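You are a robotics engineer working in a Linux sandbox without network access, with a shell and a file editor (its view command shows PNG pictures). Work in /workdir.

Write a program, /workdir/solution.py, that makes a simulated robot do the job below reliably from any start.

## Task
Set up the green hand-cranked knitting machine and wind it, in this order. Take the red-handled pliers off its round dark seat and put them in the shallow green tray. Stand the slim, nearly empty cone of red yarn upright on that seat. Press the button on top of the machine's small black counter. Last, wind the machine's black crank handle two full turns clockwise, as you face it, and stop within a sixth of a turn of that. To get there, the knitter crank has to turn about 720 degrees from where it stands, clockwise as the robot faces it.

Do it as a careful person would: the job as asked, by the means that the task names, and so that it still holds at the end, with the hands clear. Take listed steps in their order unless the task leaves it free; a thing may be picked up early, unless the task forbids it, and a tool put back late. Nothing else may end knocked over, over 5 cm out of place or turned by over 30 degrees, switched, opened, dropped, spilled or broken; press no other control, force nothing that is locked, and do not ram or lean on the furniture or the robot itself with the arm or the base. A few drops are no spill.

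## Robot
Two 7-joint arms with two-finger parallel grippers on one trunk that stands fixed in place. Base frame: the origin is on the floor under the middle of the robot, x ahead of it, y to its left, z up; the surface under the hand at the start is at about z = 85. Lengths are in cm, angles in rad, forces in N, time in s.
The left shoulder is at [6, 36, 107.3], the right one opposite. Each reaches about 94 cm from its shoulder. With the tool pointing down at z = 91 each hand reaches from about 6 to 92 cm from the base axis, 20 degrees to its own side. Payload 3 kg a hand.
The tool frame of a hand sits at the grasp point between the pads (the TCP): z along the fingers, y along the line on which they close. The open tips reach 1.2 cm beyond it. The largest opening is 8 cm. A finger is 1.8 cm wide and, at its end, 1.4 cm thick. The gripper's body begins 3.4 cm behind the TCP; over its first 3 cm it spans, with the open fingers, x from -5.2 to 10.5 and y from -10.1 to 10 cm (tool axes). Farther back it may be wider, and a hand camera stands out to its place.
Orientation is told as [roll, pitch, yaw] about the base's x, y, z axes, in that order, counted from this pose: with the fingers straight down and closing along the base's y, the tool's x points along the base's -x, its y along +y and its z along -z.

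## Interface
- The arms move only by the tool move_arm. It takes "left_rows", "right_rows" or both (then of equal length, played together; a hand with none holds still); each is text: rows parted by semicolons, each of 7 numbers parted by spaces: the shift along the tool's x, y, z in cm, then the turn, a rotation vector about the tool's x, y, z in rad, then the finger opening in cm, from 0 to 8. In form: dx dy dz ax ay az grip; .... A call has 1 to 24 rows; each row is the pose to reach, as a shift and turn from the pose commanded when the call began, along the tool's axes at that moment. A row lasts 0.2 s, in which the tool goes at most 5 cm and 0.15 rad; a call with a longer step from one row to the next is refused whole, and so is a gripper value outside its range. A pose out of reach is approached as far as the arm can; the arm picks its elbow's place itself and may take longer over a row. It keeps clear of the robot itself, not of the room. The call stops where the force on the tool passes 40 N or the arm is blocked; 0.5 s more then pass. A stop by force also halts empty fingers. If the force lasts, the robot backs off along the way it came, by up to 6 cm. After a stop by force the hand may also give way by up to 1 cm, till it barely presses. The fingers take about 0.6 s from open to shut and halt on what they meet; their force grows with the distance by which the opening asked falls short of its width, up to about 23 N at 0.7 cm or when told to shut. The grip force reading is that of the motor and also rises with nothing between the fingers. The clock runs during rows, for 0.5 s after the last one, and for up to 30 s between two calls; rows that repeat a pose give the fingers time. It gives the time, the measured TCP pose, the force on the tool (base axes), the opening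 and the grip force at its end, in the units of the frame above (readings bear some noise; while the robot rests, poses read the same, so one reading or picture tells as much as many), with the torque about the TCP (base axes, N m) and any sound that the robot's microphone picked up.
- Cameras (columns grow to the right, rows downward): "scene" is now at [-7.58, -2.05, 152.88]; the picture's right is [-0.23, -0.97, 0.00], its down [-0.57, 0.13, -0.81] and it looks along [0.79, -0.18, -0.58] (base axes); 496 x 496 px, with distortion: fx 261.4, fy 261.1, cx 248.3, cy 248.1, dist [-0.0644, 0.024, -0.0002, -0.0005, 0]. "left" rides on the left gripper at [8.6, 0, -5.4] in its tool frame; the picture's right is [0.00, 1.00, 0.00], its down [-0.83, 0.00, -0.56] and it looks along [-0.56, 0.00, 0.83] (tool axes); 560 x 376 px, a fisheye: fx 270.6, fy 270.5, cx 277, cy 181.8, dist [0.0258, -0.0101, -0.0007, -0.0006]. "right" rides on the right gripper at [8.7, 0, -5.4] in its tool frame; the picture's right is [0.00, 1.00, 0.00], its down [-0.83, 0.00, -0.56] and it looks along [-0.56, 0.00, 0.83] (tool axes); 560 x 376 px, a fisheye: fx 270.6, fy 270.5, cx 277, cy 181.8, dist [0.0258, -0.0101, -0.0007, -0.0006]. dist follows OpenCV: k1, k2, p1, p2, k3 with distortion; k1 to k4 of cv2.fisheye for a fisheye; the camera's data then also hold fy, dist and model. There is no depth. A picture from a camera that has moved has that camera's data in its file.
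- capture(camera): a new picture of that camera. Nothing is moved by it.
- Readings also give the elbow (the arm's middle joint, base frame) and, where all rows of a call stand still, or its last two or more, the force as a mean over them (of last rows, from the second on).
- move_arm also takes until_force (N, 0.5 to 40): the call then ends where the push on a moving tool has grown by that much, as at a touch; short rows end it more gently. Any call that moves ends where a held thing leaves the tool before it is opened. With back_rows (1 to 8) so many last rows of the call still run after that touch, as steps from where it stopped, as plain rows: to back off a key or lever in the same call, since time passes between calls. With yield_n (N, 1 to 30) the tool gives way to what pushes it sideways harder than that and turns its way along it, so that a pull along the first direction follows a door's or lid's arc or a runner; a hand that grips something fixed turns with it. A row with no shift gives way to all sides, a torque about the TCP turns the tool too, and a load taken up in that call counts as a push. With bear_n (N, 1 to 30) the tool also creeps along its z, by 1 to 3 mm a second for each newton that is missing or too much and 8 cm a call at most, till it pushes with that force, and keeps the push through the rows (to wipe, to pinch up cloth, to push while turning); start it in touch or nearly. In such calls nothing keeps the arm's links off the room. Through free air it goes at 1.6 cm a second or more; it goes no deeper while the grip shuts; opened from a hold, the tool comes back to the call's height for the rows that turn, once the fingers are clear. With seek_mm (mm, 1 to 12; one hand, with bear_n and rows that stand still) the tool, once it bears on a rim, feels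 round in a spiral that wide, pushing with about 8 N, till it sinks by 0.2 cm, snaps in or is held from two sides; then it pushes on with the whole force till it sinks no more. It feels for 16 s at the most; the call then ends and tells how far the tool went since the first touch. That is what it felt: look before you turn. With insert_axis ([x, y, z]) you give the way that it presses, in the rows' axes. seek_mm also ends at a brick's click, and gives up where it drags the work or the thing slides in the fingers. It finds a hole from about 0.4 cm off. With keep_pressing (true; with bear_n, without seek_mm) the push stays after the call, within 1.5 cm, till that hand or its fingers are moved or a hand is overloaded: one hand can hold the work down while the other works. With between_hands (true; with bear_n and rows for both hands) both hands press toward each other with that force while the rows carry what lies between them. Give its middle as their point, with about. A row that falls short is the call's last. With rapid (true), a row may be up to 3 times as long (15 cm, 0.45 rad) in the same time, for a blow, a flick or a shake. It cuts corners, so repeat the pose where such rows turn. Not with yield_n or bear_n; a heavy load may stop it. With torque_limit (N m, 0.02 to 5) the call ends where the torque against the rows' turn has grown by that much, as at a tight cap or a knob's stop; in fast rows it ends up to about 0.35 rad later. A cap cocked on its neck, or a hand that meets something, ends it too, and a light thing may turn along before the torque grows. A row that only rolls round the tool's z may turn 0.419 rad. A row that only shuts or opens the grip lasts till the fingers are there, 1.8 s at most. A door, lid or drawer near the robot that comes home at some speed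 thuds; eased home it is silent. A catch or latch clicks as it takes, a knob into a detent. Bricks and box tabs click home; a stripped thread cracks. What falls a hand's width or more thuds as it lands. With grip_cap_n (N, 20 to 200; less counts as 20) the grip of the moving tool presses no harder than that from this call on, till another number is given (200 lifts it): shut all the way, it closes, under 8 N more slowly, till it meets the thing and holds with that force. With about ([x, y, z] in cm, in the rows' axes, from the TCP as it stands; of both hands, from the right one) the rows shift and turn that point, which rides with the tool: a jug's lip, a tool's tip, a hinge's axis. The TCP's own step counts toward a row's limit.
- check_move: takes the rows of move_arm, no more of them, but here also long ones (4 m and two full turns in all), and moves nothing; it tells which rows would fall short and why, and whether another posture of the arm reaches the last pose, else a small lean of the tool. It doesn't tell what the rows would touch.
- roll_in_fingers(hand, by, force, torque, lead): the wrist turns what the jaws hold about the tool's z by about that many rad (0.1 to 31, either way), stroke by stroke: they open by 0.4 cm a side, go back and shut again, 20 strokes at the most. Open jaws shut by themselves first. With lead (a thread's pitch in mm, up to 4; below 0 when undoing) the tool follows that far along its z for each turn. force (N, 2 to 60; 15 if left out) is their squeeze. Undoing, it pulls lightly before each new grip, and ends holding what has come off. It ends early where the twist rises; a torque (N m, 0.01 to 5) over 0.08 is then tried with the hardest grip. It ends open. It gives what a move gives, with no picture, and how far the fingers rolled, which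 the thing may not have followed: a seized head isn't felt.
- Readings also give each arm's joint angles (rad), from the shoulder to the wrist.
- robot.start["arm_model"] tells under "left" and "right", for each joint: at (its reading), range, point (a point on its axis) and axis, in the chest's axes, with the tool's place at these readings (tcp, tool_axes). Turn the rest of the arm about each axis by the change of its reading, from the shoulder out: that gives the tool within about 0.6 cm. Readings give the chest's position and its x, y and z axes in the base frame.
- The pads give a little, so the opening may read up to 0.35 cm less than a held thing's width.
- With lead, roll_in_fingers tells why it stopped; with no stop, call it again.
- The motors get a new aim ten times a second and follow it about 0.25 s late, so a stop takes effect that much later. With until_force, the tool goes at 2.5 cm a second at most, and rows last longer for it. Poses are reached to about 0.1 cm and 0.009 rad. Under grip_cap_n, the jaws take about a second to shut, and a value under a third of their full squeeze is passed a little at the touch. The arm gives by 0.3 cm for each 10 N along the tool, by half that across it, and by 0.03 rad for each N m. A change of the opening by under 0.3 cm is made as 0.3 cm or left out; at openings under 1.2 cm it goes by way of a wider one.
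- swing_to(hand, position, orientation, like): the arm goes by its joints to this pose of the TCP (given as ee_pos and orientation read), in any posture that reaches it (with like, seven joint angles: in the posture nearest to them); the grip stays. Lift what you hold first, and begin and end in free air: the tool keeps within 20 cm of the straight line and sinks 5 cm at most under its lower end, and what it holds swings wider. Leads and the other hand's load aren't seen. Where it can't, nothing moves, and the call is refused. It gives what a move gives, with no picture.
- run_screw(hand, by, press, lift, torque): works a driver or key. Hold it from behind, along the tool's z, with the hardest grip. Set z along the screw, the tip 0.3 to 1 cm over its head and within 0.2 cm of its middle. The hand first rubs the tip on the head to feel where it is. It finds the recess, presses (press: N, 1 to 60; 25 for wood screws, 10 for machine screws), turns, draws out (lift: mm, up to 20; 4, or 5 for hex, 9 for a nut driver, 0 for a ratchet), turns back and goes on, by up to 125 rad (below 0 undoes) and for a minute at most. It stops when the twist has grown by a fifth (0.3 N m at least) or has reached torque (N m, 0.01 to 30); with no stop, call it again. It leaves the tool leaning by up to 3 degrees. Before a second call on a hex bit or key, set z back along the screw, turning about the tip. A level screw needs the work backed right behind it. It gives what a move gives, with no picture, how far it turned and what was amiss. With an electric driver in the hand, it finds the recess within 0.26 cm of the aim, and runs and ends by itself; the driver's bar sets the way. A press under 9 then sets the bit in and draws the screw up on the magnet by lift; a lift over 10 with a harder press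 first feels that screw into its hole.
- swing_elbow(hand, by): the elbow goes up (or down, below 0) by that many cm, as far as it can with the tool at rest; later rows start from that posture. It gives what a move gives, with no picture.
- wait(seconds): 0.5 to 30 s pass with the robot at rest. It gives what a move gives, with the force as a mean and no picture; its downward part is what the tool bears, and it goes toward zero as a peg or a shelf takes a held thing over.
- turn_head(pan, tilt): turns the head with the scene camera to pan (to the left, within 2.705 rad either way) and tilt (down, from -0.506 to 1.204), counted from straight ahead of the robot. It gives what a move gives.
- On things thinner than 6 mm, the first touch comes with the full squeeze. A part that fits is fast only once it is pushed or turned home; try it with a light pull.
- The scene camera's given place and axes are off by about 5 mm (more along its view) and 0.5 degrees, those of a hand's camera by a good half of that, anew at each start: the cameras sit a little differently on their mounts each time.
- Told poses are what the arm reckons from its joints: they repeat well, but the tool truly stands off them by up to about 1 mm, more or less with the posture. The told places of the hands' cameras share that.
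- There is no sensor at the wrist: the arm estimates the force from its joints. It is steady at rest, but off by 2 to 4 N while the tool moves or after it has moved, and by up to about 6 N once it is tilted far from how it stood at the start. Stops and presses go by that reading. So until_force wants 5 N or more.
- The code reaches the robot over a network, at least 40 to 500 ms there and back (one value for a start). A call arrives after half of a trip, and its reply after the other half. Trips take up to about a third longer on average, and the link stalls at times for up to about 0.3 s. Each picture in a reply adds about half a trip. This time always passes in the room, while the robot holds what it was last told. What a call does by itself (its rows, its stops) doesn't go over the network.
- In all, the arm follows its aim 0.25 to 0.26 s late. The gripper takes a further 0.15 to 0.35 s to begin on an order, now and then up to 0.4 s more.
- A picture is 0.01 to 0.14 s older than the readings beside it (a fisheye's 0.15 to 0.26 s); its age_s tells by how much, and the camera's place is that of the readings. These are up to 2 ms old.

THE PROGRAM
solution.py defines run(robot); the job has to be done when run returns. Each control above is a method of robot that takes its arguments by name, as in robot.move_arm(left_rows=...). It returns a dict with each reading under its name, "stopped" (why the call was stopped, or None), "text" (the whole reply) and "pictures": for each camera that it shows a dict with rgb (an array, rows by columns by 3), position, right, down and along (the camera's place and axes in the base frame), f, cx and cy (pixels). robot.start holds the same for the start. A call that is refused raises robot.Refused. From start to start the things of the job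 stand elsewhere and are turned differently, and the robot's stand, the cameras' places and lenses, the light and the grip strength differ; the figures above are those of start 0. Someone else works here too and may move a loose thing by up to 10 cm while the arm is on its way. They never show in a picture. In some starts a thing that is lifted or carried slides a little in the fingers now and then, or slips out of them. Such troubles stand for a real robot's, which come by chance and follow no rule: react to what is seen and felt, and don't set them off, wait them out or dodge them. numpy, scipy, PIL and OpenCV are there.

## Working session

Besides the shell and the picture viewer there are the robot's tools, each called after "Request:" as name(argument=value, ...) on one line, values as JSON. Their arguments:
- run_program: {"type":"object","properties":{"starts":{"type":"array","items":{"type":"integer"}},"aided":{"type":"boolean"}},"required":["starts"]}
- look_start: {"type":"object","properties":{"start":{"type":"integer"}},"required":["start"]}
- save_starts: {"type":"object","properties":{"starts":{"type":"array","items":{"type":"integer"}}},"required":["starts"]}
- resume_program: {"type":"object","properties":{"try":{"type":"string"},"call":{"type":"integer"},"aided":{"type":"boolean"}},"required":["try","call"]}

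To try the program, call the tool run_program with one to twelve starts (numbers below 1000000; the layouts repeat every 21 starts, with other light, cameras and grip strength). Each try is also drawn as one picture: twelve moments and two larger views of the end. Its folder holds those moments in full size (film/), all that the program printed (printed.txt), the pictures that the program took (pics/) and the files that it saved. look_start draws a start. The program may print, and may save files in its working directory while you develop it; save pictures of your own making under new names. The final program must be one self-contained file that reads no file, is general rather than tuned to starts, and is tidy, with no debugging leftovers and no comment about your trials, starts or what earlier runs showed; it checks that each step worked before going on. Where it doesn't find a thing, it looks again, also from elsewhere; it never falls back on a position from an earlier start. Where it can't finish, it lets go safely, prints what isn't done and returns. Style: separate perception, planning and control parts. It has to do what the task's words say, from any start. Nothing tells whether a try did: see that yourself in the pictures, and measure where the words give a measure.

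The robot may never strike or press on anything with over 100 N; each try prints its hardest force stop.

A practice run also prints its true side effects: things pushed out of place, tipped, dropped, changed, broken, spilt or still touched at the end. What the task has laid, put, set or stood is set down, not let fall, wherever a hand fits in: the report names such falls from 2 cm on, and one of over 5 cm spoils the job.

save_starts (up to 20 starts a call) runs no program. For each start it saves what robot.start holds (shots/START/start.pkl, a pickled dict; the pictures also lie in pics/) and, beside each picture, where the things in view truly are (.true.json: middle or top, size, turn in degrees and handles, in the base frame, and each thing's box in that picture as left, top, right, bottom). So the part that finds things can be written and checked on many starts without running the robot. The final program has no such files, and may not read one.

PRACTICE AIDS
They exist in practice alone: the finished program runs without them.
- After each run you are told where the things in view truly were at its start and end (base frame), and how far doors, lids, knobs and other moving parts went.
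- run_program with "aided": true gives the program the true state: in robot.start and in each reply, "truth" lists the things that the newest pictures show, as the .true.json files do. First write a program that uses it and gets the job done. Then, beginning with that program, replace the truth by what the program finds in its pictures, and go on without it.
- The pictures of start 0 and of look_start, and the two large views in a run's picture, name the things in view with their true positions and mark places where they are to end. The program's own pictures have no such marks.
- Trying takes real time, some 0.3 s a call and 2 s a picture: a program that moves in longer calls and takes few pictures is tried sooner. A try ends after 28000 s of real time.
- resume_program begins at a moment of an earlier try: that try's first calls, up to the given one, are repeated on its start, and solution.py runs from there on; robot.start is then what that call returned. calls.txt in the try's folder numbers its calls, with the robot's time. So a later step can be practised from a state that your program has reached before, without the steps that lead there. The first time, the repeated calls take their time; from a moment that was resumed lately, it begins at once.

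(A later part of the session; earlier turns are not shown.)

```bash
cd /workdir && sed -n 1,340p src/c_plan.py
```

```text
# =============================================================================
# Planning: arm kinematics, clearances, and the moves of each step
# =============================================================================

@dataclass
class Scene:
    """What is known of the bench."""
    machine: Pose = None
    tray: Pose = None
    cone: Pose = None
    pliers: Pose = None
    spread: float = 0.0  # of the pliers' handles
    winder: np.ndarray = None
    crank: float = 0.0


UPPER_ARM, FOREARM, WRIST = np.array([(8.25, 0, 31.6), (-8.25, 0, 38.4), (-8.8, 0, 20.7)])
PARKED = np.array([-0.55, -0.7, 0.0, 2.2, 0.0, 1.64, 0.0])
JOINT_COST = np.array([1.0, 1.0, 0.8, 0.7, 0.6, 0.5, 0.25])
CAMERA_PLACE = np.array([8.6, 0.0, -5.4])
FINGER_REACH, OPEN = 1.2, 8.0

# Spheres that cover the arm, by link and in its axes, and the gripper, in the tool's axes.
LINK_SPHERES = {
    2: np.vstack([beads((0, 0, 10), (0, 0, 22), 2, 7.0), beads((8.25, -5, 31.6), (8.25, 5, 31.6), 2, 7.0)]),
    3: beads((-8.25, 0, 9), (-8.25, 0, 21), 3, 6.8),
    4: np.vstack([beads((0, y, -11), (0, y, 0), 3, 5.0) for y in (-7.5, 7.5)] + [(0, 0, 0, 6.0)]),
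}
HAND_SPHERES = np.vstack(
    [beads((x, -9.2, -4.3), (x, 9.2, -4.3), 9, 0.9) for x in (-1.2, 1.2)]
    + [beads((0, -8, z), (0, 8, z), 6, 2.4) for z in (-6.0, -9.5)]
    + [beads((0, -6.5, -12.3), (0, 6.5, -12.3), 2, 2.6), beads((0, 0, -13), (0, 0, -25), 4, 5.0),
       beads((-4.8, -1.1, -4.9), (-4.8, 1.1, -4.9), 3, 0.6), (-4.0, 0, -6.8, 1.8),
       (9.0, 0, -6.4, 2.1), (5.5, 0, -8.0, 1.6)])


def finger_spheres(gap):
    shape = [(x, y, 0.85, 0.35) for x in (-0.55, 0.55) for y in (0.35, 1.05)]
    shape += [(0, 0.9, -0.6, 0.9), (0, 1.5, -2.4, 1.1)]
    return np.array([(x, side * (gap / 2 + y), z, r) for x, y, z, r in shape for side in (-1, 1)])


def carried(spheres, places, axes):
    """Spheres given in a moving frame, at each of its places and axes."""
    centres = places[..., None, :] + spheres[:, :3] @ np.swapaxes(axes, -1, -2)
    return np.concatenate([centres, np.broadcast_to(spheres[:, 3:], centres.shape[:-1] + (1,))], -1)


def along(path, spheres):
    return carried(spheres, np.array([pose.p for pose in path]), np.array([pose.R for pose in path]))


def gap_between(these, those):
    return (cdist(these[:, :3], those[:, :3]) - these[:, 3:] - those[:, 3]).min()


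def line(start, end, step=2.5, turn_step=0.11):
    """Evenly spaced poses after start, up to end."""
    twist = rotvec(start.R.T @ end.R)
    count = int(max(1, np.ceil(start.distance(end) / step), np.ceil(np.linalg.norm(twist) / turn_step)))
    return [Pose(start.p + t * (end.p - start.p), start.R @ rotation(t * twist))
            for t in np.arange(1, count + 1) / count]


class Arm:
    """Kinematics of one arm; joint angles may come as arrays of postures."""

    def __init__(self, hand, model, chest):
        self.hand, self.sign = hand, np.sign(model["axis"][0][2])
        self.shoulder = np.array(chest) + model["point"][0]
        self.low, self.high = np.array(model["range"]).T

    def links(self, q):
        """Place and axes of each link; the last is the tool."""
        place, axes, links = np.broadcast_to(self.shoulder, q.shape[:-1] + (3,)), np.eye(3), []
        for joint, offset in enumerate((None, None, None, UPPER_ARM, FOREARM, None, WRIST)):
            if offset is not None:
                place = place + axes @ offset
            axes = axes @ (turn(1, q[..., joint]) if joint % 2 else turn(2, self.sign * q[..., joint]))
            links.append((place, axes))
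        return links

    def tool(self, q):
        return Pose(*self.links(q)[-1])

    def spheres(self, q, extra=None):
        """Spheres that cover the arm, and those given in the tool's axes."""
        links = self.links(q)
        parts = [carried(spheres, *links[i]) for i, spheres in LINK_SPHERES.items()]
        return np.concatenate(parts + ([] if extra is None else [carried(extra, *links[-1])]), -2)

    def slack(self, q):
        """How far the nearest joint is from its limit, or the elbow from being stretched."""
        return np.minimum(np.minimum(q - self.low, self.high - q).min(-1), q[..., 3] - 0.5)

    def postures(self, pose, spacing=0.06):
        """All postures that reach a pose, one set for each of a row of angles of the last joint."""
        q7 = np.arange(self.low[6], self.high[6], spacing)
        hand = pose.R @ turn(2, -self.sign * q7)
        reach = pose.p - hand @ WRIST - self.shoulder
        upper, fore = np.linalg.norm(UPPER_ARM), np.linalg.norm(FOREARM)
        bend = ((reach ** 2).sum(1) - upper ** 2 - fore ** 2) / (2 * upper * fore)
        q4 = np.arccos(UPPER_ARM @ FOREARM / upper / fore) + np.arccos(np.clip(bend, -1, 1))
        in_fore, in_hand = turn(1, -q4) @ UPPER_ARM + FOREARM, np.einsum("nji,nj->ni", hand, reach)
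        pitch = in_fore[:, 2] / np.hypot(in_hand[:, 0], in_hand[:, 2])
        found = []
        for wrist, flip in itertools.product((1, -1), repeat=2):
            q6 = wrist * np.arccos(np.clip(pitch, -1, 1)) - np.arctan2(in_hand[:, 0], in_hand[:, 2])
            roll = bearing(in_fore.T) - bearing(np.einsum("nij,nj->in", turn(1, q6), in_hand))
            m = hand @ turn(1, -q6) @ turn(2, -roll) @ turn(1, -q4)
            q = np.column_stack([self.sign * np.arctan2(flip * m[:, 1, 2], flip * m[:, 0, 2]),
                                 flip * np.arccos(np.clip(m[:, 2, 2], -1, 1)),
                                 self.sign * np.arctan2(flip * m[:, 2, 1], -flip * m[:, 2, 0]),
                                 q4, self.sign * roll, q6, q7])
            middle = (self.low + self.high) / 2
            q = wrap(q - middle) + middle
            found.append(q[(np.abs(bend) < 1) & (np.abs(pitch) < 1) & (self.slack(q) > 0.1)])
        return np.vstack(found)

    def follow(self, q, path):
        """The postures through which the arm goes along a path, and for which starts it keeps up."""
        trail, good = [q], np.ones(len(q), bool)
        for pose in path:
            for _ in range(3):
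                links = self.links(q)
                place, axes = links[-1]
                hinges = [m[..., 1] if i % 2 else self.sign * m[..., 2] for i, (_, m) in enumerate(links)]
                hinges, levers = np.stack(hinges, -1), np.stack([place - p for p, _ in links], -1)
                jacobian = np.concatenate([np.cross(hinges, levers, axis=1) / 100, hinges], 1)
                error = np.hstack([(pose.p - place) / 100, np.cross(axes, pose.R[None], axis=1).sum(-1) / 2])
                square = jacobian @ np.swapaxes(jacobian, 1, 2) + 1e-5 * np.eye(6)
                q = q + (np.swapaxes(jacobian, 1, 2) @ np.linalg.solve(square, error[..., None]))[..., 0]
            good &= (np.abs(error).max(1) < 0.003) & (self.slack(q) > 0.08) & (np.abs(q - trail[-1]).max(1) < 0.4)
            trail.append(q)
            if not good.any():
                break
        return np.array(trail), good


def aimed(heading, tilt, camera_over):
    """Tool axes tilted from straight down toward a heading, the fingers closing level."""
    return turn(2, heading) @ turn(1, -tilt) @ FINGERS_DOWN @ turn(2, np.pi * camera_over)


def resting(axes, point, level, gap=OPEN):
    """The tool pose whose open fingertips stand about a point, just above a surface."""
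    tips = carried(finger_spheres(gap), np.zeros(3), axes)
    x, y, _ = point - 0.7 * axes[:, 2]
    return Pose((x, y, level + 0.2 - (tips[:, 2] - tips[:, 3]).min()), axes)


@dataclass(frozen=True)
class Grip:
    """A way to take a thing. The poses are the tool's, in the thing's own axes."""
    reach: Pose        # where the open fingers go
    hold: Pose         # once they are shut, which may settle the thing between them
    opening: float     # to come with
    release: float     # opening that lets go
    width: float       # of what lies between the shut pads
    shape: np.ndarray  # spheres that cover the held thing, in its own axes

    @property
    def load(self):
        """The held thing's spheres in the tool's axes."""
        return np.column_stack([self.hold.local(self.shape[:, :3]), self.shape[:, 3]])


class Cargo:
    """A thing to be carried."""
    name: str
    heights: tuple  # over the seat, at which it may be carried

    def stations(self, tool):
        """The poses at which the hand stops to look on its way to a grip, far ones first."""
        raise NotImplementedError

    def approach(self, tool, step=2.0):
        stops = [*self.stations(tool), tool]
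        return stops[:1] + [pose for a, b in zip(stops, stops[1:]) for pose in line(a, b, step)]


class Pliers(Cargo):
    name, heights = "pliers", (5.0, 9.0, 20.0)
    # Where they can be gripped, best first: cost, x, and the halves that lie between the pads.
    SITES = ((0.0, 0.2, (1, -1)), (2.0, -2.0, (1, -1)), (3.0, 5.0, (1, -1)), (4.0, -4.5, (1, -1)),
             (4.0, 6.5, (1, -1)), (5.0, -3.5, (1,)), (5.0, -3.5, (-1,)), (7.0, -6.5, (1,)), (7.0, -6.5, (-1,)))

    def stations(self, tool):
        return [tool.backed(way).moved(way * Z) for way in (6.0, 2.0)]

    @staticmethod
    def section(x, side, spread):
        """The sphere that covers one half at some place along it."""
        if x > PLIERS_HEAD[0][0]:
            radius = np.interp(x, *zip(*PLIERS_HEAD)) / 2
            y = -radius
        else:
            xs, ys, _, radii = np.array(PLIERS_HANDLE[::-1]).T
            y, radius = np.interp(x, xs, ys), np.interp(x, xs, radii)
        return np.array([*pliers_half(side, spread)((x, side * y, 0)), radius])

    def shape(self, spread):
        places = [*np.linspace(-8.05, 0.9, 10), *np.linspace(2.3, 8.2, 8)]
        return np.array([self.section(x, side, spread) for x in places for side in (1, -1)])

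    def grips(self, scene):
        """(cost, grip) from above, across both halves, which shuts the pliers, or across one handle."""
        pliers = scene.pliers
        unrolled = turn(2, pliers.yaw) @ turn(1, -np.arcsin(pliers.R[2, 0]))
        for site_cost, x, sides in self.SITES:
            shuts = len(sides) == 2 and abs(x - PLIERS_PIN) > 1.5
            lying, held = (np.array([self.section(x, side, spread) for side in sides])
                           for spread in (scene.spread, 0.0 if shuts else scene.spread))
            span, width = (np.ptp(spheres[:, 1]) + 2 * spheres[0, 3] for spheres in (lying, held))
            site, contacts = held[:, :3].mean(0), pliers(lying[:, :3])
            frame = Pose((*contacts.mean(0)[:2], contacts[:, 2].min()), unrolled) * Pose(-site)
            airy = contacts[:, 2].min() - surface_under(contacts.mean(0), scene.machine, scene.tray)
            depth, shape = np.clip(airy - 0.1, 0.5, 1.4), self.shape(0.0 if shuts else scene.spread)
            if pliers.R[2, 2] > 0.999:
                depth = PLIERS_RISE
            openings = [opening for opening in (span + 3.2, span + 1.3)[len(sides) == 1:] if opening < OPEN + 2]
            for opening, pitch, roll, over in itertools.product(
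                    np.minimum(openings, OPEN), np.radians(np.arange(-36, 37, 6)),
                    np.radians([0, -4, 4, -8, 8]), (True, False)):
                hold = resting(turn(0, roll) @ aimed(0, pitch, over), site, -depth, opening)
                yield (site_cost + 2.5 * abs(pitch) + 8 * abs(roll) + 0.8 * (opening < span + 2),
                       Grip(pliers.inverse() * frame * hold, hold, opening, min(opening, width + 1.5), width, shape))

    def goals(self, scene, grip):
        """(cost, pose) on the tray's floor; the more room round them, the cheaper."""
        tips = along([grip.hold], finger_spheres(grip.release))[0]
        height = TRAY_FLOOR + max(PLIERS_RISE, 0.2 - (tips[:, 2] - tips[:, 3]).min())
        for yaw, half_turn in itertools.product(np.radians([0, -18, 18, -27, 27]), (0, np.pi)):
            spheres = carried(grip.shape, np.zeros(3), turn(2, yaw + half_turn))
            low, high = (spheres[:, :2] - spheres[:, 3:]).min(0), (spheres[:, :2] + spheres[:, 3:]).max(0)
            spare = (TRAY_INNER - (high - low) / 2).min()
            if spare > 0.4:
                yield 4 * (1.3 - spare), scene.tray * Pose.flat(*(-(low + high) / 2), height, yaw + half_turn)

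    def arrived(self, scene):
        in_tray = scene.tray.local(scene.pliers(self.shape(scene.spread)[:, :3]))
        return (np.abs(in_tray[:, :2]) < np.array(TRAY_INNER) + 0.1).all() and scene.pliers.R[2, 2] > 0.99


class Cone(Cargo):
    name, heights = "cone", (2.0, 4.0, 8.0, 14.0)
    SHAPE = np.vstack([(0, 0, z, cone_radius(z) - 0.1) for z in (4, 6.5, 9, 11.5, 13.5)]
                      + [np.column_stack([rings([(z, r)], count=10), np.full(10, s)])
                         for z, r, s in ((0.8, 2.9, 0.8), (14.8, 1.8, 0.8), (16.9, 1.35, 0.5))])

    def stations(self, tool):
        sideways = np.hypot(*tool.R[:2, 2]) ** 2
        return [tool.backed(back).moved(up * sideways * Z) for back, up in ((10.0, 10.0), (6.5, 1.5))]

    def grips(self, scene):
        """(cost, grip) on the upper yarn, as deep as the hand allows; a fallen cone is taken from above."""
        headings = np.arange(0, 6.2, np.pi / 8) if upright(scene.cone) else (0, -0.1, 0.1, -0.2, 0.2)
        for (tilt, depth), heading in itertools.product(
                ((1.45, 5.0), (1.3, 4.0), (1.1, 2.9), (0.85, 2.1), (1.66, 5.0)), headings):
            tool = Pose((CONE_HEIGHT - depth) * Z, aimed(heading, tilt, True))
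            yield (0.6 * (5 - depth) + 2 * max(tilt - 1.5, 0),
                   Grip(tool, tool, OPEN, OPEN, 2 * cone_radius(CONE_HEIGHT - max(depth, 2.6)), self.SHAPE))

    def goals(self, scene, grip):
        for yaw in np.arange(0, 6.2, np.pi / 12):
            yield 0.0, scene.machine * Pose.flat(0, 0, SEAT_TOP, yaw)

    def arrived(self, scene):
        return upright(scene.cone) and np.hypot(*scene.machine.local(scene.cone.p)[:2]) < 2.2


PLIERS, CONE = Pliers(), Cone()


class Room:
    """Everything that one arm has to keep clear of, as boxes, upright drums, rods and spheres."""

    def __init__(self, scene, other_arm, without=()):
        m = scene.machine
        self.floor = m.p[2]
        self.boxes = [(m, *PLATE), (m, *GEARBOX),
                      (m, np.array(COUNTER[0]) - 0.2, np.array(COUNTER[1]) + 0.2),
                      (m, (22, -80, 0), (60, 200, 10)),       # the bench's back rail
                      (m, (-45, 64, 0), (60, 200, 26)),       # the neighbouring workplace
                      (m, (-18, 60, 0), (60, 200, 60))]
        self.drums = [(m((*HEAD_AXIS, 0)), *drum) for drum in HEAD_DRUMS] + [(m.p, 0, SEAT_TOP, SEAT_RADIUS)]
        self.rods = [(m(a), m(b), 1.5) for a, b in zip(MAST, MAST[1:])]
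        self.bodies = [other_arm]
        if "button" not in without:
            self.drums.append((m(BUTTON * (1, 1, 0)), 0, BUTTON[2], 1.3))
        if "crank" not in without:
            root = m(handle_point(scene.crank, HANDLE_ROOT))
            self.rods += [(m(handle_point(scene.crank, HANDLE_END + 1)), root, 2.0),
                          (root, m((HANDLE_ROOT, *CRANK_AXIS)), 2.0)]
        if scene.winder is not None:
            self.drums.append((scene.winder, 0, 15, 10.5))
            self.rods.append((scene.winder + 7 * Z, scene.winder + m.R @ (-17, 0, 4), 3.0))
        if scene.tray is not None:
            (a, b), (c, d) = np.array(TRAY_INNER) - 0.1, np.array(TRAY_OUTER) + 0.2
            self.boxes += [(scene.tray, (*low, 0), (*high, TRAY_RIM)) for low, high in
                           (((a, -d), (c, d)), ((-c, -d), (-a, d)), ((-c, b), (c, d)), ((-c, -d), (c, -b)))]
        for name, pose, shape in (("pliers", scene.pliers, PLIERS.shape(scene.spread)), ("cone", scene.cone, CONE.SHAPE)):
            if pose is not None and name not in without:
                self.bodies.append(carried(shape, pose.p, pose.R))

    def clearance(self, spheres):
        """The smallest gap between each set of spheres and the room."""
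        shape, points = spheres.shape[:-1], spheres[..., :3].reshape(-1, 3)
        gap = points[:, 2] - self.floor

        def outside(*excess):
            return np.sqrt(sum(np.maximum(e, 0) ** 2 for e in excess)) + np.minimum(np.maximum.reduce(excess), 0)

        for pose, low, high in self.boxes:
            local = pose.local(points)
            gap = np.minimum(gap, outside(*np.maximum(low - local, local - high).T))
        for foot, low, high, radius in self.drums:
            x, y, z = (points - foot).T
            gap = np.minimum(gap, outside(np.hypot(x, y) - radius, np.maximum(low - z, z - high)))
        for a, b, radius in self.rods:
            t = np.clip((points - a) @ (b - a) / ((b - a) @ (b - a)), 0, 1)
            gap = np.minimum(gap, np.linalg.norm(points - a - t[:, None] * (b - a), axis=1) - radius)
        for body in self.bodies:
            near = (np.abs(points - body[:, :3].mean(0)) < np.ptp(body[:, :3], axis=0) + 16).all(1)
            if near.any():
                gap[near] = np.minimum(gap[near], (cdist(points[near], body[:, :3]) - body[:, 3]).min(1))
        return (gap.reshape(shape) - spheres[..., 3]).min(-1)


class Planner:
    """Plans for one arm, from the posture it is in. Later attempts at a step vary their choices."""

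    def __init__(self, arm, posture, scene, other_arm, attempt=0):
        self.arm, self.posture, self.scene, self.other_arm = arm, posture, scene, other_arm
        self.random, self.variety = np.random.default_rng(attempt), 0.3 * attempt

    def room(self, *without):
        return Room(self.scene, self.other_arm, without)

    def outward(self, point):
```

```bash
cd /workdir && sed -n 341,660p src/c_plan.py
```

```text
        return bearing(point - self.arm.shoulder)

    def self_clearance(self, q):
        """Gap between the wrist or hand and the robot's own arm base, upper arm and head post."""
        links = self.arm.links(q)
        ends = carried(np.array([(0, 0, -4, 11), (0, 0, -22, 10)]), *links[-1])
        base = np.hypot(*np.moveaxis(ends[..., :2] - self.arm.shoulder[:2], -1, 0))
        base = np.hypot(base, np.maximum(ends[..., 2] - self.arm.shoulder[2], 0)) - 12
        upper = np.linalg.norm(ends[..., :3] - (links[2][0] + 16 * links[2][1][..., 2])[..., None, :], axis=-1) - 9
        limbs = self.arm.spheres(q, HAND_SPHERES[-12:])
        post = np.hypot(limbs[..., 0] + 8, limbs[..., 1]) - limbs[..., 3] - 10
        return np.minimum((np.minimum(base, upper) - ends[..., 3]).min(-1), post.min(-1))

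    def best_start(self, room, path, starts=None):
        """Cost and posture in which to begin a path so that the arm can follow it freely, or None."""
        if starts is None:
            starts = self.arm.postures(path[0])
            if not len(starts) or not len(self.arm.postures(path[-1])):
                return None
            starts = starts[room.clearance(self.arm.spheres(starts)) > 2]
            starts = starts[np.argsort(self.posture_cost(starts))[:60]]
            starts = starts[::max(1, len(starts) // 20)]
        if not len(starts):
            return None
        trail, good = self.arm.follow(starts, path)
        if not good.any():
            return None
        trail = trail[::-2][::-1, good]
        gap = np.minimum(room.clearance(self.arm.spheres(trail)), self.self_clearance(trail) + 2).min(0)
        cost = (self.posture_cost(starts[good]) + 0.3 * np.maximum(7 - gap, 0)
                + 4 * np.maximum(0.4 - self.arm.slack(trail).min(0), 0) + self.variety * self.random.random())
        cost[gap < 2] = np.inf
        return (cost.min(), starts[good][cost.argmin()]) if np.isfinite(cost.min()) else None

    def can_follow(self, path, *without):
        """Whether the arm gets along a path from its present posture."""
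        return self.best_start(self.room(*without), path, self.posture[None]) is not None

    def posture_cost(self, q):
        """Low for postures near the present one with the elbow up."""
        elbow = self.arm.links(q)[3][0][..., 2] - self.arm.shoulder[2]
        return (0.25 * np.abs(q - self.posture) @ JOINT_COST + 0.03 * np.maximum(15 - elbow, 0)
                + 0.3 * np.maximum(np.abs(q[..., [0, 2, 4]]) - 1.3, 0).sum(-1))

    def hand_fits(self, room, path, gap, body=0.3, fingers=0.05):
        return (room.clearance(along(path, HAND_SPHERES)).min() > body
                and room.clearance(along(path, finger_spheres(gap))).min() > fingers)

    def swing(self, goal, gap, load=None, without=()):
        """Postures that lead to a goal by straight joint moves through free air, or None."""
        room, start = self.room(*without), self.posture
        extra = np.vstack([HAND_SPHERES, finger_spheres(gap)] + ([] if load is None else [load]))

        def margin(q):
            return np.minimum(room.clearance(self.arm.spheres(q, extra)), self.self_clearance(q) + 4)

        ends = np.array([start, goal])
        at_ends = np.minimum(margin(ends), 4) - 0.5

        def free(a, b):
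            q = np.linspace(a, b, int(np.abs(b - a).max() / 0.04) + 2)
            away = np.abs(q[:, None] - ends).max(-1)
            return (margin(q) > np.minimum((at_ends + 6 * away).min(1), 3.5)).all()

        options = [[]]
        for count, spread in ((1, 0.2), (1, 0.5), (2, 0.3), (2, 0.8)):
            batch = []
            for _ in range(60):
                shares = np.sort(self.random.random(count))[:, None]
                vias = start + shares * (goal - start) + self.random.normal(0, spread, (count, 7))
                vias[:, 1] -= self.random.random(count) * 0.9 * np.sign(vias[:, 1] + 0.8)
                batch.append(list(np.clip(vias, self.arm.low + 0.15, self.arm.high - 0.15)))
            options += sorted(batch, key=lambda v: (np.abs(np.diff([start, *v, goal], axis=0)) @ JOINT_COST).sum())
        for vias in options:
            stops = [start, *vias, goal]
            if (margin(np.array(stops))[1:-1] > 4).all() and all(free(a, b) for a, b in zip(stops, stops[1:])):
                return stops[1:]
        return None

    def viewpoints(self, target, distance):
        """(cost, posture) pairs from which the hand's camera has a free view of a point, best first."""
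        room, found = self.room(), []
        for side, slant, over in itertools.product((0, -0.6, 0.6, -1.3, 1.3), (0.2, 0.45, 0.7, 0.95), (True, False)):
            sight = turn(2, self.outward(target) + side) @ turn(1, -slant) @ -Z
            axes = aimed(self.outward(target) + side, slant + (0.72 if over else -0.72), over)
            eye = target - distance * sight
            pose = Pose(eye - axes @ CAMERA_PLACE, axes)
            if (self.hand_fits(room, [pose], OPEN, 5, 5)
                    and room.clearance(beads(eye, target - 11 * sight, 8, 3.5)) > 0
                    and (start := self.best_start(room, [pose]))):
                found.append((start[0] + 1.5 * slant + 0.4 * abs(side), start[1]))
        return sorted(found, key=lambda option: option[0])

    def visit(self, cargo, tool, gap, room):
        """Cost and posture for coming at a tool pose from its standoff, or None."""
        path = cargo.approach(tool)
        if not len(self.arm.postures(tool)) or not self.hand_fits(room, path, gap):
            return None
        return self.best_start(room, path)

    def carries(self, cargo, grip, start, end):
        """Ways to carry a thing from one tool pose to another, low and short ones first.

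        Each is three legs: up, across, down. Ways that pass the standing cone closely come last.
        """
        room, cone = self.room(cargo.name), self.scene.cone
        load = np.vstack([grip.load, finger_spheres(grip.release)])
        up_from, up_to = (pose.R @ grip.hold.R.T @ Z for pose in (start, end))
        righting = unit(np.cross(up_from, up_to)) * np.arccos(np.clip(up_from @ up_to, -1, 1))
        spin = rotvec(end.R @ (rotation(righting) @ start.R).T)[2]
        middle = (start.p + end.p) / 2
        inward = unit((self.arm.shoulder - middle) * (1, 1, 0))
        vias = [middle] + [middle + reach * turn(2, angle) @ inward
                           for reach in (8, 16, 26) for angle in np.arange(0, 6.2, np.pi / 4)]
        options = []
        for via, angle in itertools.product(vias, (spin, spin - np.copysign(2 * np.pi, spin))):
            if abs(angle) > 4.4:
                continue
            length = np.linalg.norm(via - start.p) + np.linalg.norm(end.p - via)
            shares = np.linspace(0, 1, int(max(length / 2.0, (abs(angle) + np.linalg.norm(righting)) / 0.09)) + 2)
            axes = turn(2, shares * angle) @ rotation(shares[:, None] * righting) @ start.R
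            bend = (0, np.clip(np.linalg.norm(via - start.p) / max(length, 1e-3), 0.01, 0.99), 1)
            places = np.column_stack([np.interp(shares, bend, c) for c in zip(start.p, via, end.p)])
            hanging = carried(load, np.zeros_like(places), axes)
            places[:, 2] = room.floor + SEAT_TOP - (hanging[..., 2] - hanging[..., 3]).min(1)
            swept = carried(np.vstack([load, HAND_SPHERES]), places, axes)
            berth = np.inf if cargo is CONE else np.hypot(*(swept[..., :2] - cone(8 * Z)[:2]).T).min()
            options += [(length + 2 * height + 10 * abs(angle) + 4 * np.clip(10 - berth, 0, 5),
                         places + height * Z, axes) for height in cargo.heights]
        for _, places, axes in sorted(options, key=lambda option: option[0]):
            if (room.clearance(carried(load, places, axes)).min() < 1.0
                    or room.clearance(carried(HAND_SPHERES, places, axes)).min() < 1.5):
                continue
            across = [Pose(p, R) for p, R in zip(places, axes)]
            up, down = line(start, across[0], 1.5), line(across[-1], end, 1.5)
            if room.clearance(along(up + down, HAND_SPHERES)).min() > 0.2:
                yield up, across[1:], down

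    def landings(self, cargo, grip, start):
        """(cost, tool pose, posture) in which a grip can set a thing down at one of its goals, best first."""
        room, found = self.room(cargo.name), []
        for cost, goal in cargo.goals(self.scene, grip):
            tool = goal * grip.hold
            if visit := self.visit(cargo, tool, grip.release, room):
                found.append((cost + visit[0] + 0.3 * start.angle(tool), tool, visit[1]))
        return sorted(found, key=lambda landing: landing[0])

    def picks(self, cargo, count=25):
        """The best (cost, posture, grip) for taking a thing; room beside the fingers counts."""
        pose, room, found = getattr(self.scene, cargo.name), self.room(), []
        costs, grips = zip(*cargo.grips(self.scene))
        fingers = np.vstack([along([pose * grip.reach], finger_spheres(grip.opening)) for grip in grips])
        costs = np.array(costs) + 8 * np.maximum(0.75 - room.clearance(fingers + (0, 0, 0.6, 0)), 0)
        costs[room.clearance(fingers) < 0.05] = np.inf
        for i in np.argsort(costs):
            if np.isinf(costs[i]) or (len(found) >= count and costs[i] > min(pick[0] for pick in found)):
                break
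            if visit := self.visit(cargo, pose * grips[i].reach, grips[i].opening, room):
                found.append((costs[i] + visit[0], visit[1], grips[i]))
        return sorted(found, key=lambda pick: pick[0])[:count]

    def transfer(self, cargo):
        """The best pick from which a thing can be brought to a goal: (cost, posture, grip), or None."""
        pose, free_room = getattr(self.scene, cargo.name), self.room(cargo.name)
        by_swing, tries = None, 0
        for cost, posture, grip in self.picks(cargo):
            tool = pose * grip.reach
            for end_cost, end, _ in self.landings(cargo, grip, tool)[:4]:
                by_swing = by_swing or (cost + end_cost + 5, posture, grip)
                for up, across, down in itertools.islice(self.carries(cargo, grip, tool, end), 0, 12, 4):
                    if start := self.best_start(free_room, cargo.approach(tool) + up + across + down):
                        return cost + end_cost, start[1], grip
                    tries += 1
            if tries > 40:
                break
        return by_swing

    def delivery(self, cargo, grip, start):
        """The way from the present pose to a goal with the thing in hand, as its three legs, or None."""
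        for _, end, _ in self.landings(cargo, grip, start)[:8]:
            for up, across, down in itertools.islice(self.carries(cargo, grip, start, end), 16):
                if self.can_follow(up + across + down, cargo.name):
                    return up, across, down
        return None

    def pinches(self):
        """(cost, tool pose, pose that the pliers take as it shuts), also askew and far from their middle."""
        pliers = self.scene.pliers
        for (site, most_skew), share, half_turn, pitch, roll, over in itertools.product(
                ((5.9, 0.95), (4.6, 0.7), (-0.3, 0.4), (-4.5, 0.35), (-6.5, 0.38)), (0, -0.5, 0.5, -0.8, 0.8, -1, 1), (0, np.pi),
                np.radians([15, 25, 35, 42, 47, 51]), np.radians([0, -3, 3, -6, 6]), (True, False)):
            point, yaw = pliers(site * X), pliers.yaw + share * most_skew
            if abs(wrap(yaw + half_turn - self.outward(point))) < 1.3:
                axes = turn(2, yaw + half_turn) @ turn(0, roll) @ aimed(0, pitch, over)
                yield (1.5 * share ** 2 + pitch + 4 * abs(roll), resting(axes, point, pliers.p[2] - PLIERS_RISE),
                       Pose.flat(*point, yaw) * Pose(-site * X))

    def drag(self):
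        """Slide pliers that cannot be picked nearer: (cost, posture, grip, path in the tool's axes), or None."""
        room, free_room, shape = self.room(), self.room("pliers"), PLIERS.shape(0.0)
        for cost, pinch, pinched in sorted(self.pinches(), key=lambda option: option[0]):
            grip = Grip(self.scene.pliers.inverse() * pinch, pinched.inverse() * pinch, OPEN, 6.2, 0.0, shape)
            load = grip.load
            if (not len(self.arm.postures(pinch)) or gap_between(load, HAND_SPHERES) < 0.15
                    or gap_between(replace(grip, hold=grip.reach).load, finger_spheres(OPEN)) < 0.35):
                continue
            approach = PLIERS.approach(pinch, 1.0)
            if not self.hand_fits(room, approach, OPEN) or not self.best_start(free_room, approach):
                continue
            for end in self.drag_ends(pinch, pinched):
                slide = line(pinch, end, 1.0, 0.06)
                if (self.hand_fits(free_room, slide, OPEN)
                        and free_room.clearance(along(slide, load) + (0, 0, 1.5, 0.5)).min() > 0.3
                        and (start := self.best_start(free_room, approach + slide))):
                    return cost + start[0], start[1], grip, [pinch.inverse() * pose for pose in slide]
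        return None

    def drag_ends(self, pinch, pinched):
        """Tool poses that bring pinched pliers nearer and more in line with the arm, best first."""
        out, ends = self.outward(pinch.p), []
        squaring = np.clip(wrap(2 * (out - pinched.yaw)) / 2, -0.7, 0.7)
        for pull, swerve, share in itertools.product((7, 4), (0, 0.5, -0.5), (1, 0.5, 0)):
            end = Pose(pinch.p - pull * turn(2, out + swerve) @ X, turn(2, share * squaring) @ pinch.R)
            off_seat = np.hypot(*self.scene.machine.local((end * pinch.inverse() * pinched)(X))[:2]) - SEAT_RADIUS
            astride_its_edge = max(2.5 - abs(off_seat), 0)
            ends.append((abs(swerve) - 0.3 * pull - 3 * share * abs(squaring) + astride_its_edge, end))
        return [end for _, end in sorted(ends, key=lambda option: option[0])]

    def press(self, button):
        """The shut fingers over the button: (cost, posture, pose with their tip on it), or None."""
        room, options = self.room("button"), []
        for heading, pitch, over in itertools.product(np.arange(-3, 3.2, 0.5), (0, 0.15, 0.3, 0.45), (True, False)):
            axes = aimed(self.outward(button) + heading, pitch, over)
            low_edge = -np.sign(axes[2, 0]) * min(4 * pitch, 0.7)
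            tool = Pose(button - axes @ (low_edge, 0, FINGER_REACH), axes)
            path = [tool.moved(9 * Z), *line(tool.moved(9 * Z), tool)]
            spare = room.clearance(along(path, HAND_SPHERES)).min()
            if spare > 1.5 and (start := self.best_start(room, path)):
                options.append((start[0] + 4 * pitch + 0.5 * max(3.5 - spare, 0), start[1], tool))
        return min(options, key=lambda option: option[0], default=None)

    def winding(self, angle, span):
        """How to hold the hand for winding on from an angle: (cost, posture, fork), or None."""
        room, options = self.room("crank"), []
        holds = [(3 * abs(droop - 0.3) + 3 * abs(swivel), droop, swivel)
                 for droop in (0.2, 0.35, 0.5, 0.62) for swivel in (0, -0.2, 0.2, -0.4, 0.4)]
        for cost, droop, swivel in sorted(holds):
            if options and min(option[0] for option in options) < cost + 1.5:
                break
            fork = Fork(self.scene.machine, droop, swivel)
            path = [fork.waiting(angle), *fork.entry(angle)]
            for start, end in fork.strokes(angle, angle + span):
                path += fork.reset(path[-1], start, end) + fork.stroke(start, end)
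            path += fork.exit(path[-1])
            if self.hand_fits(room, path, Fork.GAP, 1.3, 1.3) and (start := self.best_start(room, path)):
                options.append((cost + start[0], start[1], fork))
        return min(options, key=lambda option: option[0], default=None)


@dataclass(frozen=True)
class Fork:
    """The open fingers round the crank's handle.

    The handle does not spin on its pin, so it is held loosely and the hand rolls with it, one pad
    always pushing square on. Twice a turn, with the handle at one side, the hand rolls back.
    """
    machine: Pose
    droop: float
    swivel: float
    GAP, DEPTH = 6.0, 1.7

    def at(self, angle, roll=0.0):
        """The tool centred on the handle."""
        axes = aimed(self.swivel, np.pi / 2 - self.droop, True) @ turn(2, roll)
        return self.machine * Pose(handle_point(angle, HANDLE_END + self.DEPTH), axes)

    def pushing(self, angle, roll):
        """The tool with its trailing pad against the handle."""
        tool = self.at(angle, roll)
        ahead = tool.R[:, 1] * np.sign(tool.R[:, 1] @ self.machine.R @ (0, np.cos(angle), np.sin(angle)))
        slope = ahead @ self.machine.R[:, 0]
        upright_share = np.sqrt(1 - slope ** 2)
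        bulk = max(self.DEPTH * slope + HANDLE_RADIUS * upright_share,
                   (HANDLE_RADIUS - FINGER_REACH * slope) / upright_share)
        return tool.moved((self.GAP / 2 - bulk) * ahead)

    def waiting(self, angle):
        return self.at(angle).moved(self.machine.R @ (-5.5, 0, 3))

    def entry(self, angle):
        return line(self.waiting(angle), self.at(angle), 1.0)

    def exit(self, tool):
        angle = crank_angle(self.machine.local(tool.p))
        return line(tool, self.at(angle)) + line(self.at(angle), self.waiting(angle))

    @staticmethod
    def strokes(angle, goal):
        sides = np.pi * (np.arange(np.floor(angle / np.pi), goal / np.pi + 1) + 0.5)
        stops = [angle, *sides[(sides > angle + 0.4) & (sides < goal - 0.4)], goal]
        return list(zip(stops, stops[1:]))

    @staticmethod
    def level_angle(start, end):
        """The angle of a stroke at which the camera is on top."""
        return np.pi * np.round((start + end) / 2 / np.pi)

    def reset(self, tool, start, end):
        """Roll back round the resting handle, to where a stroke begins."""
        level, ready = self.at(start), self.at(start, start - self.level_angle(start, end))
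        return line(tool, level, turn_step=0.13) + line(level, ready, turn_step=0.13)

    def stroke(self, start, end):
        """Push the handle from one angle to another, then centre the fingers on it again."""
        level = self.level_angle(start, end)
        angles = np.linspace(start, end, int((end - start) / 0.11) + 2)
        path = [self.pushing(angle, angle - level) for angle in (start, *angles, end)]
        return path + line(path[-1], self.at(end, end - level), 1.0)
```

```bash
cd /workdir && cat src/d_control.py; cat dev/dbg.py dev/drop_pliers.py dev/ed.py dev/log.sh dev/lib.py
```

```text
# =============================================================================
# Control: readings, pictures and elementary moves
# =============================================================================

class Unfinished(Exception):
    """A step that cannot be done."""


class Body:
    """The robot, with its latest readings."""
    MOST_ROWS = 24

    def __init__(self, robot):
        self.robot, self.state = robot, robot.start
        self.arms = {hand: Arm(hand, robot.start["arm_model"][hand], robot.start["chest position"])
                     for hand in HANDS}
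        self.opening = {hand: float(np.clip(round(self.gap(hand), 1), 0, OPEN)) for hand in HANDS}

    def tool(self, hand):
        axes = Rotation.from_euler("xyz", self.state[hand + "_orientation"]).as_matrix()
        return Pose(self.state[hand + "_ee_pos"], axes @ FINGERS_DOWN)

    def posture(self, hand):
        return np.array(self.state[hand + "_joint angles"])

    def gap(self, hand):
        return self.state[hand + "_finger_gap"]

    def force(self, hand):
        return np.array(self.state[hand + "_wrist_force"])

    def held_width(self, hand):
        """The width of what the shut fingers hold, once they press on it; about zero if they are empty."""
        for _ in range(3):
            if self.state[hand + "_finger_force"] < 8:
                self.state = self.robot.wait(seconds=0.6)
        return self.gap(hand)

    def look(self, hand):
        return View(self.robot.capture(camera=hand)["pictures"][hand], self.tool(hand), self.gap(hand))

    def look_round(self, pan, tilt):
        self.state = self.robot.turn_head(pan=float(pan), tilt=float(tilt))
        return View(self.robot.capture(camera="scene")["pictures"]["scene"])

    def follow(self, hand, path, **options):
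        """Move the tool through poses, one a row; tells whether nothing stopped it."""
        path = list(path)
        while path:
            origin = self.tool(hand)
            path = line(origin, path[0], 4.5, 0.14) + path[1:]
            poses, path = path[:self.MOST_ROWS], path[self.MOST_ROWS:]
            rows = [(*origin.local(pose.p), *rotvec(origin.R.T @ pose.R), self.opening[hand]) for pose in poses]
            if not self._play(hand, rows, **options):
                return False
        return True

    def reach(self, hand, pose, step=2.0, **options):
        return self.follow(hand, line(self.tool(hand), pose, step), **options)

    def set_fingers(self, hand, opening):
        if opening != self.opening[hand]:
            self.opening[hand] = opening
            self._play(hand, [(0, 0, 0, 0, 0, 0, opening)] * 2)

    def lower(self, hand, pose):
        """Bring what the hand holds down to a pose or a little beyond, till it rests on something."""
        self.reach(hand, pose.moved(0.8 * Z), 1.0, until_force=7)
        lowest, height = pose.moved(-1.5 * Z), np.inf
        while lowest.p[2] + 0.2 < self.tool(hand).p[2] < height - 0.15:
            height = self.tool(hand).p[2]
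            self.reach(hand, lowest, 0.2, until_force=5)

    def push_down(self, hand, depth, most_force):
        """Press down in small steps, to the stop after a click; tells whether there was a click."""
        rest, clicked = self.force(hand), False
        step = (*self.tool(hand).R.T @ (-0.2 * Z), 0, 0, 0, self.opening[hand])
        for _ in range(round(depth / 0.2)):
            self._play(hand, [step])
            clicked |= "click" in str(self.state.get("heard"))
            if self.force(hand)[2] - rest[2] > (10 if clicked else most_force):
                break
        return clicked

    def _play(self, hand, rows, **options):
        text = "; ".join(" ".join(f"{value:.4f}" for value in row) for row in rows)
        self.state = self.robot.move_arm(**{hand + "_rows": text}, **options)
        return not self.state["stopped"]

    def swing(self, hand, postures):
        """Go by the joints through postures, in short hops; tells whether the arm got there."""
        for goal in postures:
            start = self.posture(hand)
            hops = int(np.abs(goal - start)[:6].max() / 0.9) + 1
            for share in np.arange(1, hops + 1) / hops:
                posture = start + share * (goal - start)
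                tool = self.arms[hand].tool(posture)
                try:
                    self.state = self.robot.swing_to(
                        hand=hand, position=tool.p.tolist(), like=posture.tolist(),
                        orientation=Rotation.from_matrix(tool.R @ FINGERS_DOWN).as_euler("xyz").tolist())
                except self.robot.Refused:
                    continue
                if self.state["stopped"]:
                    return False
            if self.tool(hand).distance(self.arms[hand].tool(goal)) > 3:
                return False
        return True


class Mover:
    """Takes the arms from place to place; while one works, the other is parked."""

    def __init__(self, body, scene):
        self.body, self.scene = body, scene

    def planner(self, hand, attempt=0):
        other_arm = self.body.arms[OTHER[hand]].spheres(PARKED, HAND_SPHERES)
        return Planner(self.body.arms[hand], self.body.posture(hand), self.scene, other_arm, attempt)

    def best_plan(self, plan_with, attempt):
        """The cheaper of the two arms' plans as (hand, *plan), without its cost; or None."""
        plans = [(plan[0], hand, *plan[1:]) for hand in HANDS if (plan := plan_with(self.planner(hand, attempt)))]
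        return min(plans, key=lambda plan: plan[0])[1:] if plans else None

    def fold_arms(self):
        """Park both arms before anything is known of the bench: first inward, then aside."""
        for hand in HANDS:
            folded = self.body.posture(hand)
            folded[1::2] = PARKED[1::2]
            self.body.swing(hand, [folded, PARKED])

    def park(self, hand):
        return np.abs(self.body.posture(hand) - PARKED).max() < 0.35 or self.travel(hand, PARKED)

    def go(self, hand, posture):
        return self.park(OTHER[hand]) and self.travel(hand, posture)

    def travel(self, hand, posture, load=None, without=()):
        for attempt in range(3):
            stops = self.planner(hand, attempt).swing(posture, self.body.opening[hand], load, without)
            if stops and self.body.swing(hand, stops):
                return True
            self.rise(hand, 6)
        return False

    def rise(self, hand, height):
        """Lift the hand, straight up or up and back, whichever is freer."""
        tool, room = self.body.tool(hand), self.planner(hand).room()
        ways = [line(tool, tool.backed(back).moved(height * Z)) for back in (0, height / 2)]
        self.body.follow(hand, max(ways, key=lambda way: min(room.clearance(along(way, HAND_SPHERES)).min(), 1.0)))


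# ---- development only ----
import time as _time
np.set_printoptions(precision=2, suppress=True, linewidth=200)
import builtins as _b
_log = open('log.txt', 'w'); _TRUE = {}
def print(*a):
    _b.print(*a, file=_log, flush=True)
    t = ' '.join(map(str, a))
    if t.startswith('Stopped') or t.startswith('@'): _b.print(t[:160], end=' | ')
    elif 'REFUSED' in t: _b.print('REFUSED', end=' | ')
    elif 'STOP' in t and 'as much as was asked' not in t: _b.print(t.split()[0], 'LOST' if 'left the tool' in t else t[t.index('STOP'):][:90], end=' | ')
    elif t.split()[0] in ('hoist', 'rise') or (t.split()[0] in ('grasp', 'carry') and 'False' in t): _b.print(t.split('(')[0].replace('-> None', ''), end='| ')
class _Spy:
    def __init__(s, r): s.r, s.start, s.Refused, s.n, s.hand, s.last = r, r.start, r.Refused, 0, 'left', _TRUE
    def __getattr__(s, name):
        f = getattr(s.r, name)
        def call(**kw):
            try: t = f(**kw)
            except s.Refused as e:
                print('   REFUSED', name, str(e)[:200], kw.get('position'), kw.get('like')); raise
            s.n += 1
            h = kw.get('hand') or ('left' if 'left_rows' in kw else 'right' if 'right_rows' in kw else s.hand); s.hand = h
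            if name == 'capture':
                print(f'   #{s.n} capture', kw['camera'])
                for x in t.get('truth', []):
                    if x['name'] in ('pliers', 'nearly empty cone', 'passed sample tray') and 'centre' in x and s.last.get(x['name']) != (v := (x['centre'], x.get('yaw'), x.get('tilt'))):
                        s.last[x['name']] = v; print('      true', x['name'], *v)
            else:
                rows = kw.get(h + '_rows', '')
                print(f"   #{s.n} {name} {h[0]} n={rows.count(';') + 1} t={t['time']} p={t[h + '_ee_pos']} o={t[h + '_orientation']} F={t[h + '_wrist_force']} gap={t[h + '_finger_gap']}/{t[h + '_finger_force']}"
                      + (f" q={np.array(t[h + '_joint angles'])} d={np.abs(np.array(t[h + '_joint angles']) - kw['like']).max():.2f}" if name == 'swing_to' else '')
                      + (f" STOP {t['stopped']}" if t['stopped'] else '')
                      + ''.join(f' {k}={v}' for k, v in t.items() if 'sound' in k or 'heard' in k))
            return t
        return call
_run = run
def run(robot): _run(_Spy(robot))
def _wrap(cls, name, show=lambda s, r: r):
    f = getattr(cls, name)
    def g(*a, **k):
        t = _time.process_time(); r = f(*a, **k)
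        print(f'{name}', *[x if isinstance(x, (str, int, float)) else getattr(x, 'name', '') for x in a[1:]], '->', show(a[0], r), f'({_time.process_time() - t:.1f}s)')
        return r
    setattr(cls, name, g)
def _ps(p): return None if p is None else f'{p.p} rpy {np.degrees(Rotation.from_matrix(p.R).as_euler("xyz")).round()}'
def _cs(c): return f'mid {c(8.7 * Z)} tilt {np.degrees(np.arccos(min(c.R[2, 2], 1))):.0f} to {np.degrees(bearing(c.R[:, 2])):.0f}'
def _gs(x): return f'grip {x.hold.p} op {x.opening:.1f} w {x.width:.1f}' if isinstance(x, Grip) else (x.droop, x.swivel) if isinstance(x, Fork) else type(x).__name__
_spot = Lookout.spot
def _sp(s, name, *a):
    b = getattr(s.scene, name); r = _spot(s, name, *a); p = getattr(s.scene, name)
    print('spot', name, r, None if p is b else _cs(p) if name == 'cone' else _ps(p), f'spread {s.scene.spread:.2f}' if name == 'pliers' else ''); return r
Lookout.spot = _sp
_wrap(Lookout, 'refine_machine', lambda s, r: (r, _ps(s.scene.machine)))
_wrap(Lookout, 'crank', lambda s, r: (r, round(float(np.degrees(s.scene.crank)))))
_wrap(Lookout, 'search')
_wrap(Mover, 'best_plan', lambda s, r: r and (r[0], r[1], [_gs(x) for x in r[2:]]))
for _n in ('grasp', 'hoist', 'let_go', 'press_button', 'wind', 'check', 'land_pliers', 'convey_cone'): _wrap(Job, _n)
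_wrap(Job, 'carry', lambda s, r: r[0])
_wrap(Mover, 'rise')
_fb = find_button
def find_button(v, m):
    r = _fb(v, m); print('button', r, m(BUTTON)); return r
_fh = find_held_cone
def find_held_cone(v, g):
    r = _fh(v, g); print('held cone', r and _cs(r), 'assumed', _cs(g)); return r
_wrap(Lookout, 'tray_unmoved')


# ---- development only: recovery drill for dropped pliers ----
def run(robot):
    job = Job(_Spy(robot)); body, scene = job.body, job.scene
    rng = np.random.default_rng(int(abs(robot.start['pictures']['scene']['f']) * 1000) + int(robot.start['pictures']['scene']['rgb'].sum()))
    count = [0]; h = job.handle
    def handle(cargo, hand, posture, grip, slide=None):
        count[0] += 1; count.append(('drag' if slide else '') + f'{grip.hold.p[0]:.0f}/{grip.opening:.0f}'); return h(cargo, hand, posture, grip, slide)
    job.handle = handle
    job.prepare(); job.bring(PLIERS)
    for k in range(4):
        plan = job.plan_for(PLIERS, 1)
        if plan is None: print('@no re-pick'); break
        hand, posture, grip = plan
        job.mover.go(hand, posture)
        if not job.grasp(hand, PLIERS, grip): job.let_go(hand, PLIERS, grip); job.review(PLIERS, hand, False); continue
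        top = body.tool(hand).moved(6.7 * Z); body.reach(hand, top)
        room = job.mover.planner(hand).room('pliers')
        for _ in range(200):
            way = turn(2, rng.uniform(-1.2, 1.2)) @ unit((scene.machine.p - top.p) * (1, 1, 0))
            end = Pose(top.p + rng.uniform(5, 17) * way, turn(2, rng.uniform(-0.9, 0.9)) @ top.R)
            path = line(top, end) + [end.moved(-2 * way * i) for i in (1, 2)]
            if room.clearance(along(path, np.vstack([grip.load, HAND_SPHERES]))).min() > 2 and job.mover.planner(hand).can_follow(path, 'pliers'): break
        else: print('@no drop site'); end = top
        body.reach(hand, end.moved(2 * way)); o = body.tool(hand)
        body._play(hand, [(*o.local(o.p - way * d), 0, 0, 0, g) for d, g in ((1.5, 6.5), (3, 6.5), (4.5, 6.5), (6, 6.5), (6, 0), (6, 0), (6, 0))])
        body.held_width(hand); scene.pliers = job.resting_under(hand, grip); job.let_go(hand, PLIERS, grip)
        count[:] = [0]; t0 = body.state['time']
        try:
            job.review(PLIERS, hand, False); tr = _TRUE['pliers']
            print(f'@drop {k} n{body.robot.n} at {scene.tray.local(tr[0]).round(0)} tilt {tr[2]} spr {scene.spread:.2f}')
            job.plan_for = lambda c, a: Job.plan_for(job, c, a + 1)
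            job.bring(PLIERS)
            print(f'@ok {" ".join(count[1:])} {scene.tray.local(_TRUE["pliers"][0]).round(1)} t{_TRUE["pliers"][2]}')
        except Unfinished as e:
            print(f'@FAIL {" ".join(count[1:])} {e}'); break
    job.clear_hands()
def sub(f,a,b):
    s=open(f).read(); assert s.count(a)==1,(f,s.count(a),a); open(f,'w').write(s.replace(a,b))
def between(f,a,b,new):
    s=open(f).read(); i=s.index(a); j=s.index(b,i) if b else len(s); open(f,'w').write(s[:i]+new+s[j:])
A,B,C,D,E=['/workdir/src/'+n+'.py' for n in ('a_geometry','b_percept','c_plan','d_control','e_job')]
#!/bin/bash
# usage: log.sh run from to  (filters)
grep -v "true knitter" runs/$1/log.txt | cut -c1-190 | awk -v a=$2 -v b=$3 '/^   #[0-9]+/{n=substr($1,2)+0} n>=a && n<=b'
import glob,pickle,json,sys,time
import numpy as np
np.set_printoptions(precision=2,suppress=True,linewidth=200)
for _f in sorted(glob.glob('/workdir/src/*.py')): exec(compile(open(_f).read(),_f,'exec'))
def load(s):
    d=pickle.load(open(f'/workdir/shots/{s}/start.pkl','rb')); T={}
    for c in ['scene','left','right']:
        for t in json.load(open(f'/workdir/shots/{s}/pics/000_{c}.true.json'))['things']:
            T[t['name']+('_top' if 'top' in t else '')]=t
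    return d,T
def tool_of(d,h): return Pose(d[h+'_ee_pos'],Rotation.from_euler('xyz',d[h+'_orientation']).as_matrix()@FINGERS_DOWN)
def views(d): return {c:View(p,None if c=='scene' else tool_of(d,c)) for c,p in d['pictures'].items()}
def true_poses(T):
    m=Pose([*T['knitter supply seat_top']['top'][:2],85]); t=T['passed sample tray_top']; tray=Pose.flat(*t['top'][:2],85,np.radians(t['yaw']))
    c=Pose([*T['nearly empty cone']['centre'][:2],85]); p=T['pliers']; pl=Pose.flat(*p['centre'],np.radians(p['yaw']))*Pose([0,.75,0])
    return m,tray,c,pl
def picview(f,gap=8.0):
    p=json.load(open(f.replace('.png','.json'))); p['rgb']=cv2.imread(f)[:,:,::-1].copy(); v=View(p)
    if v.fisheye:
        Rc=axes_from(np.array([-.563,0,.8265]),Y); R=v.camera.R@Rc.T; v.tool=Pose(v.camera.p-R@[8.6,0,-5.4],R); v.gap=gap
    return v
def overlay(w,parts):
    im=w.rgb[:,:,::-1].copy(); im[~w.seen]//=2; L=w.paint(parts)[0]; e=(L!=np.roll(L,1,0))|(L!=np.roll(L,1,1)); im[e]=(0,255,255); return cv2.resize(im,(330,330))
def setup(s):
    d,T=load(s); m,tray,c,pl=true_poses(T); pl.p[2]=87.9
    sc=Scene(m,tray,c,pl,0.0,m((-13,50.5,0)),0.0); arms={h:Arm(h,d['arm_model'][h],d['chest position']) for h in HANDS}
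    P={h:Planner(arms[h],PARKED.copy(),sc,arms[o].spheres(PARKED,HAND_SPHERES)) for h,o in (HANDS,HANDS[::-1])}
    return sc,P
def desc(t): return f'tilt {np.degrees(np.arccos(-t.R[2,2])):.0f} hd {np.degrees(bearing(t.R[:,2])):.0f} side {np.degrees(np.arcsin(t.R[2,1])):.0f}'
```

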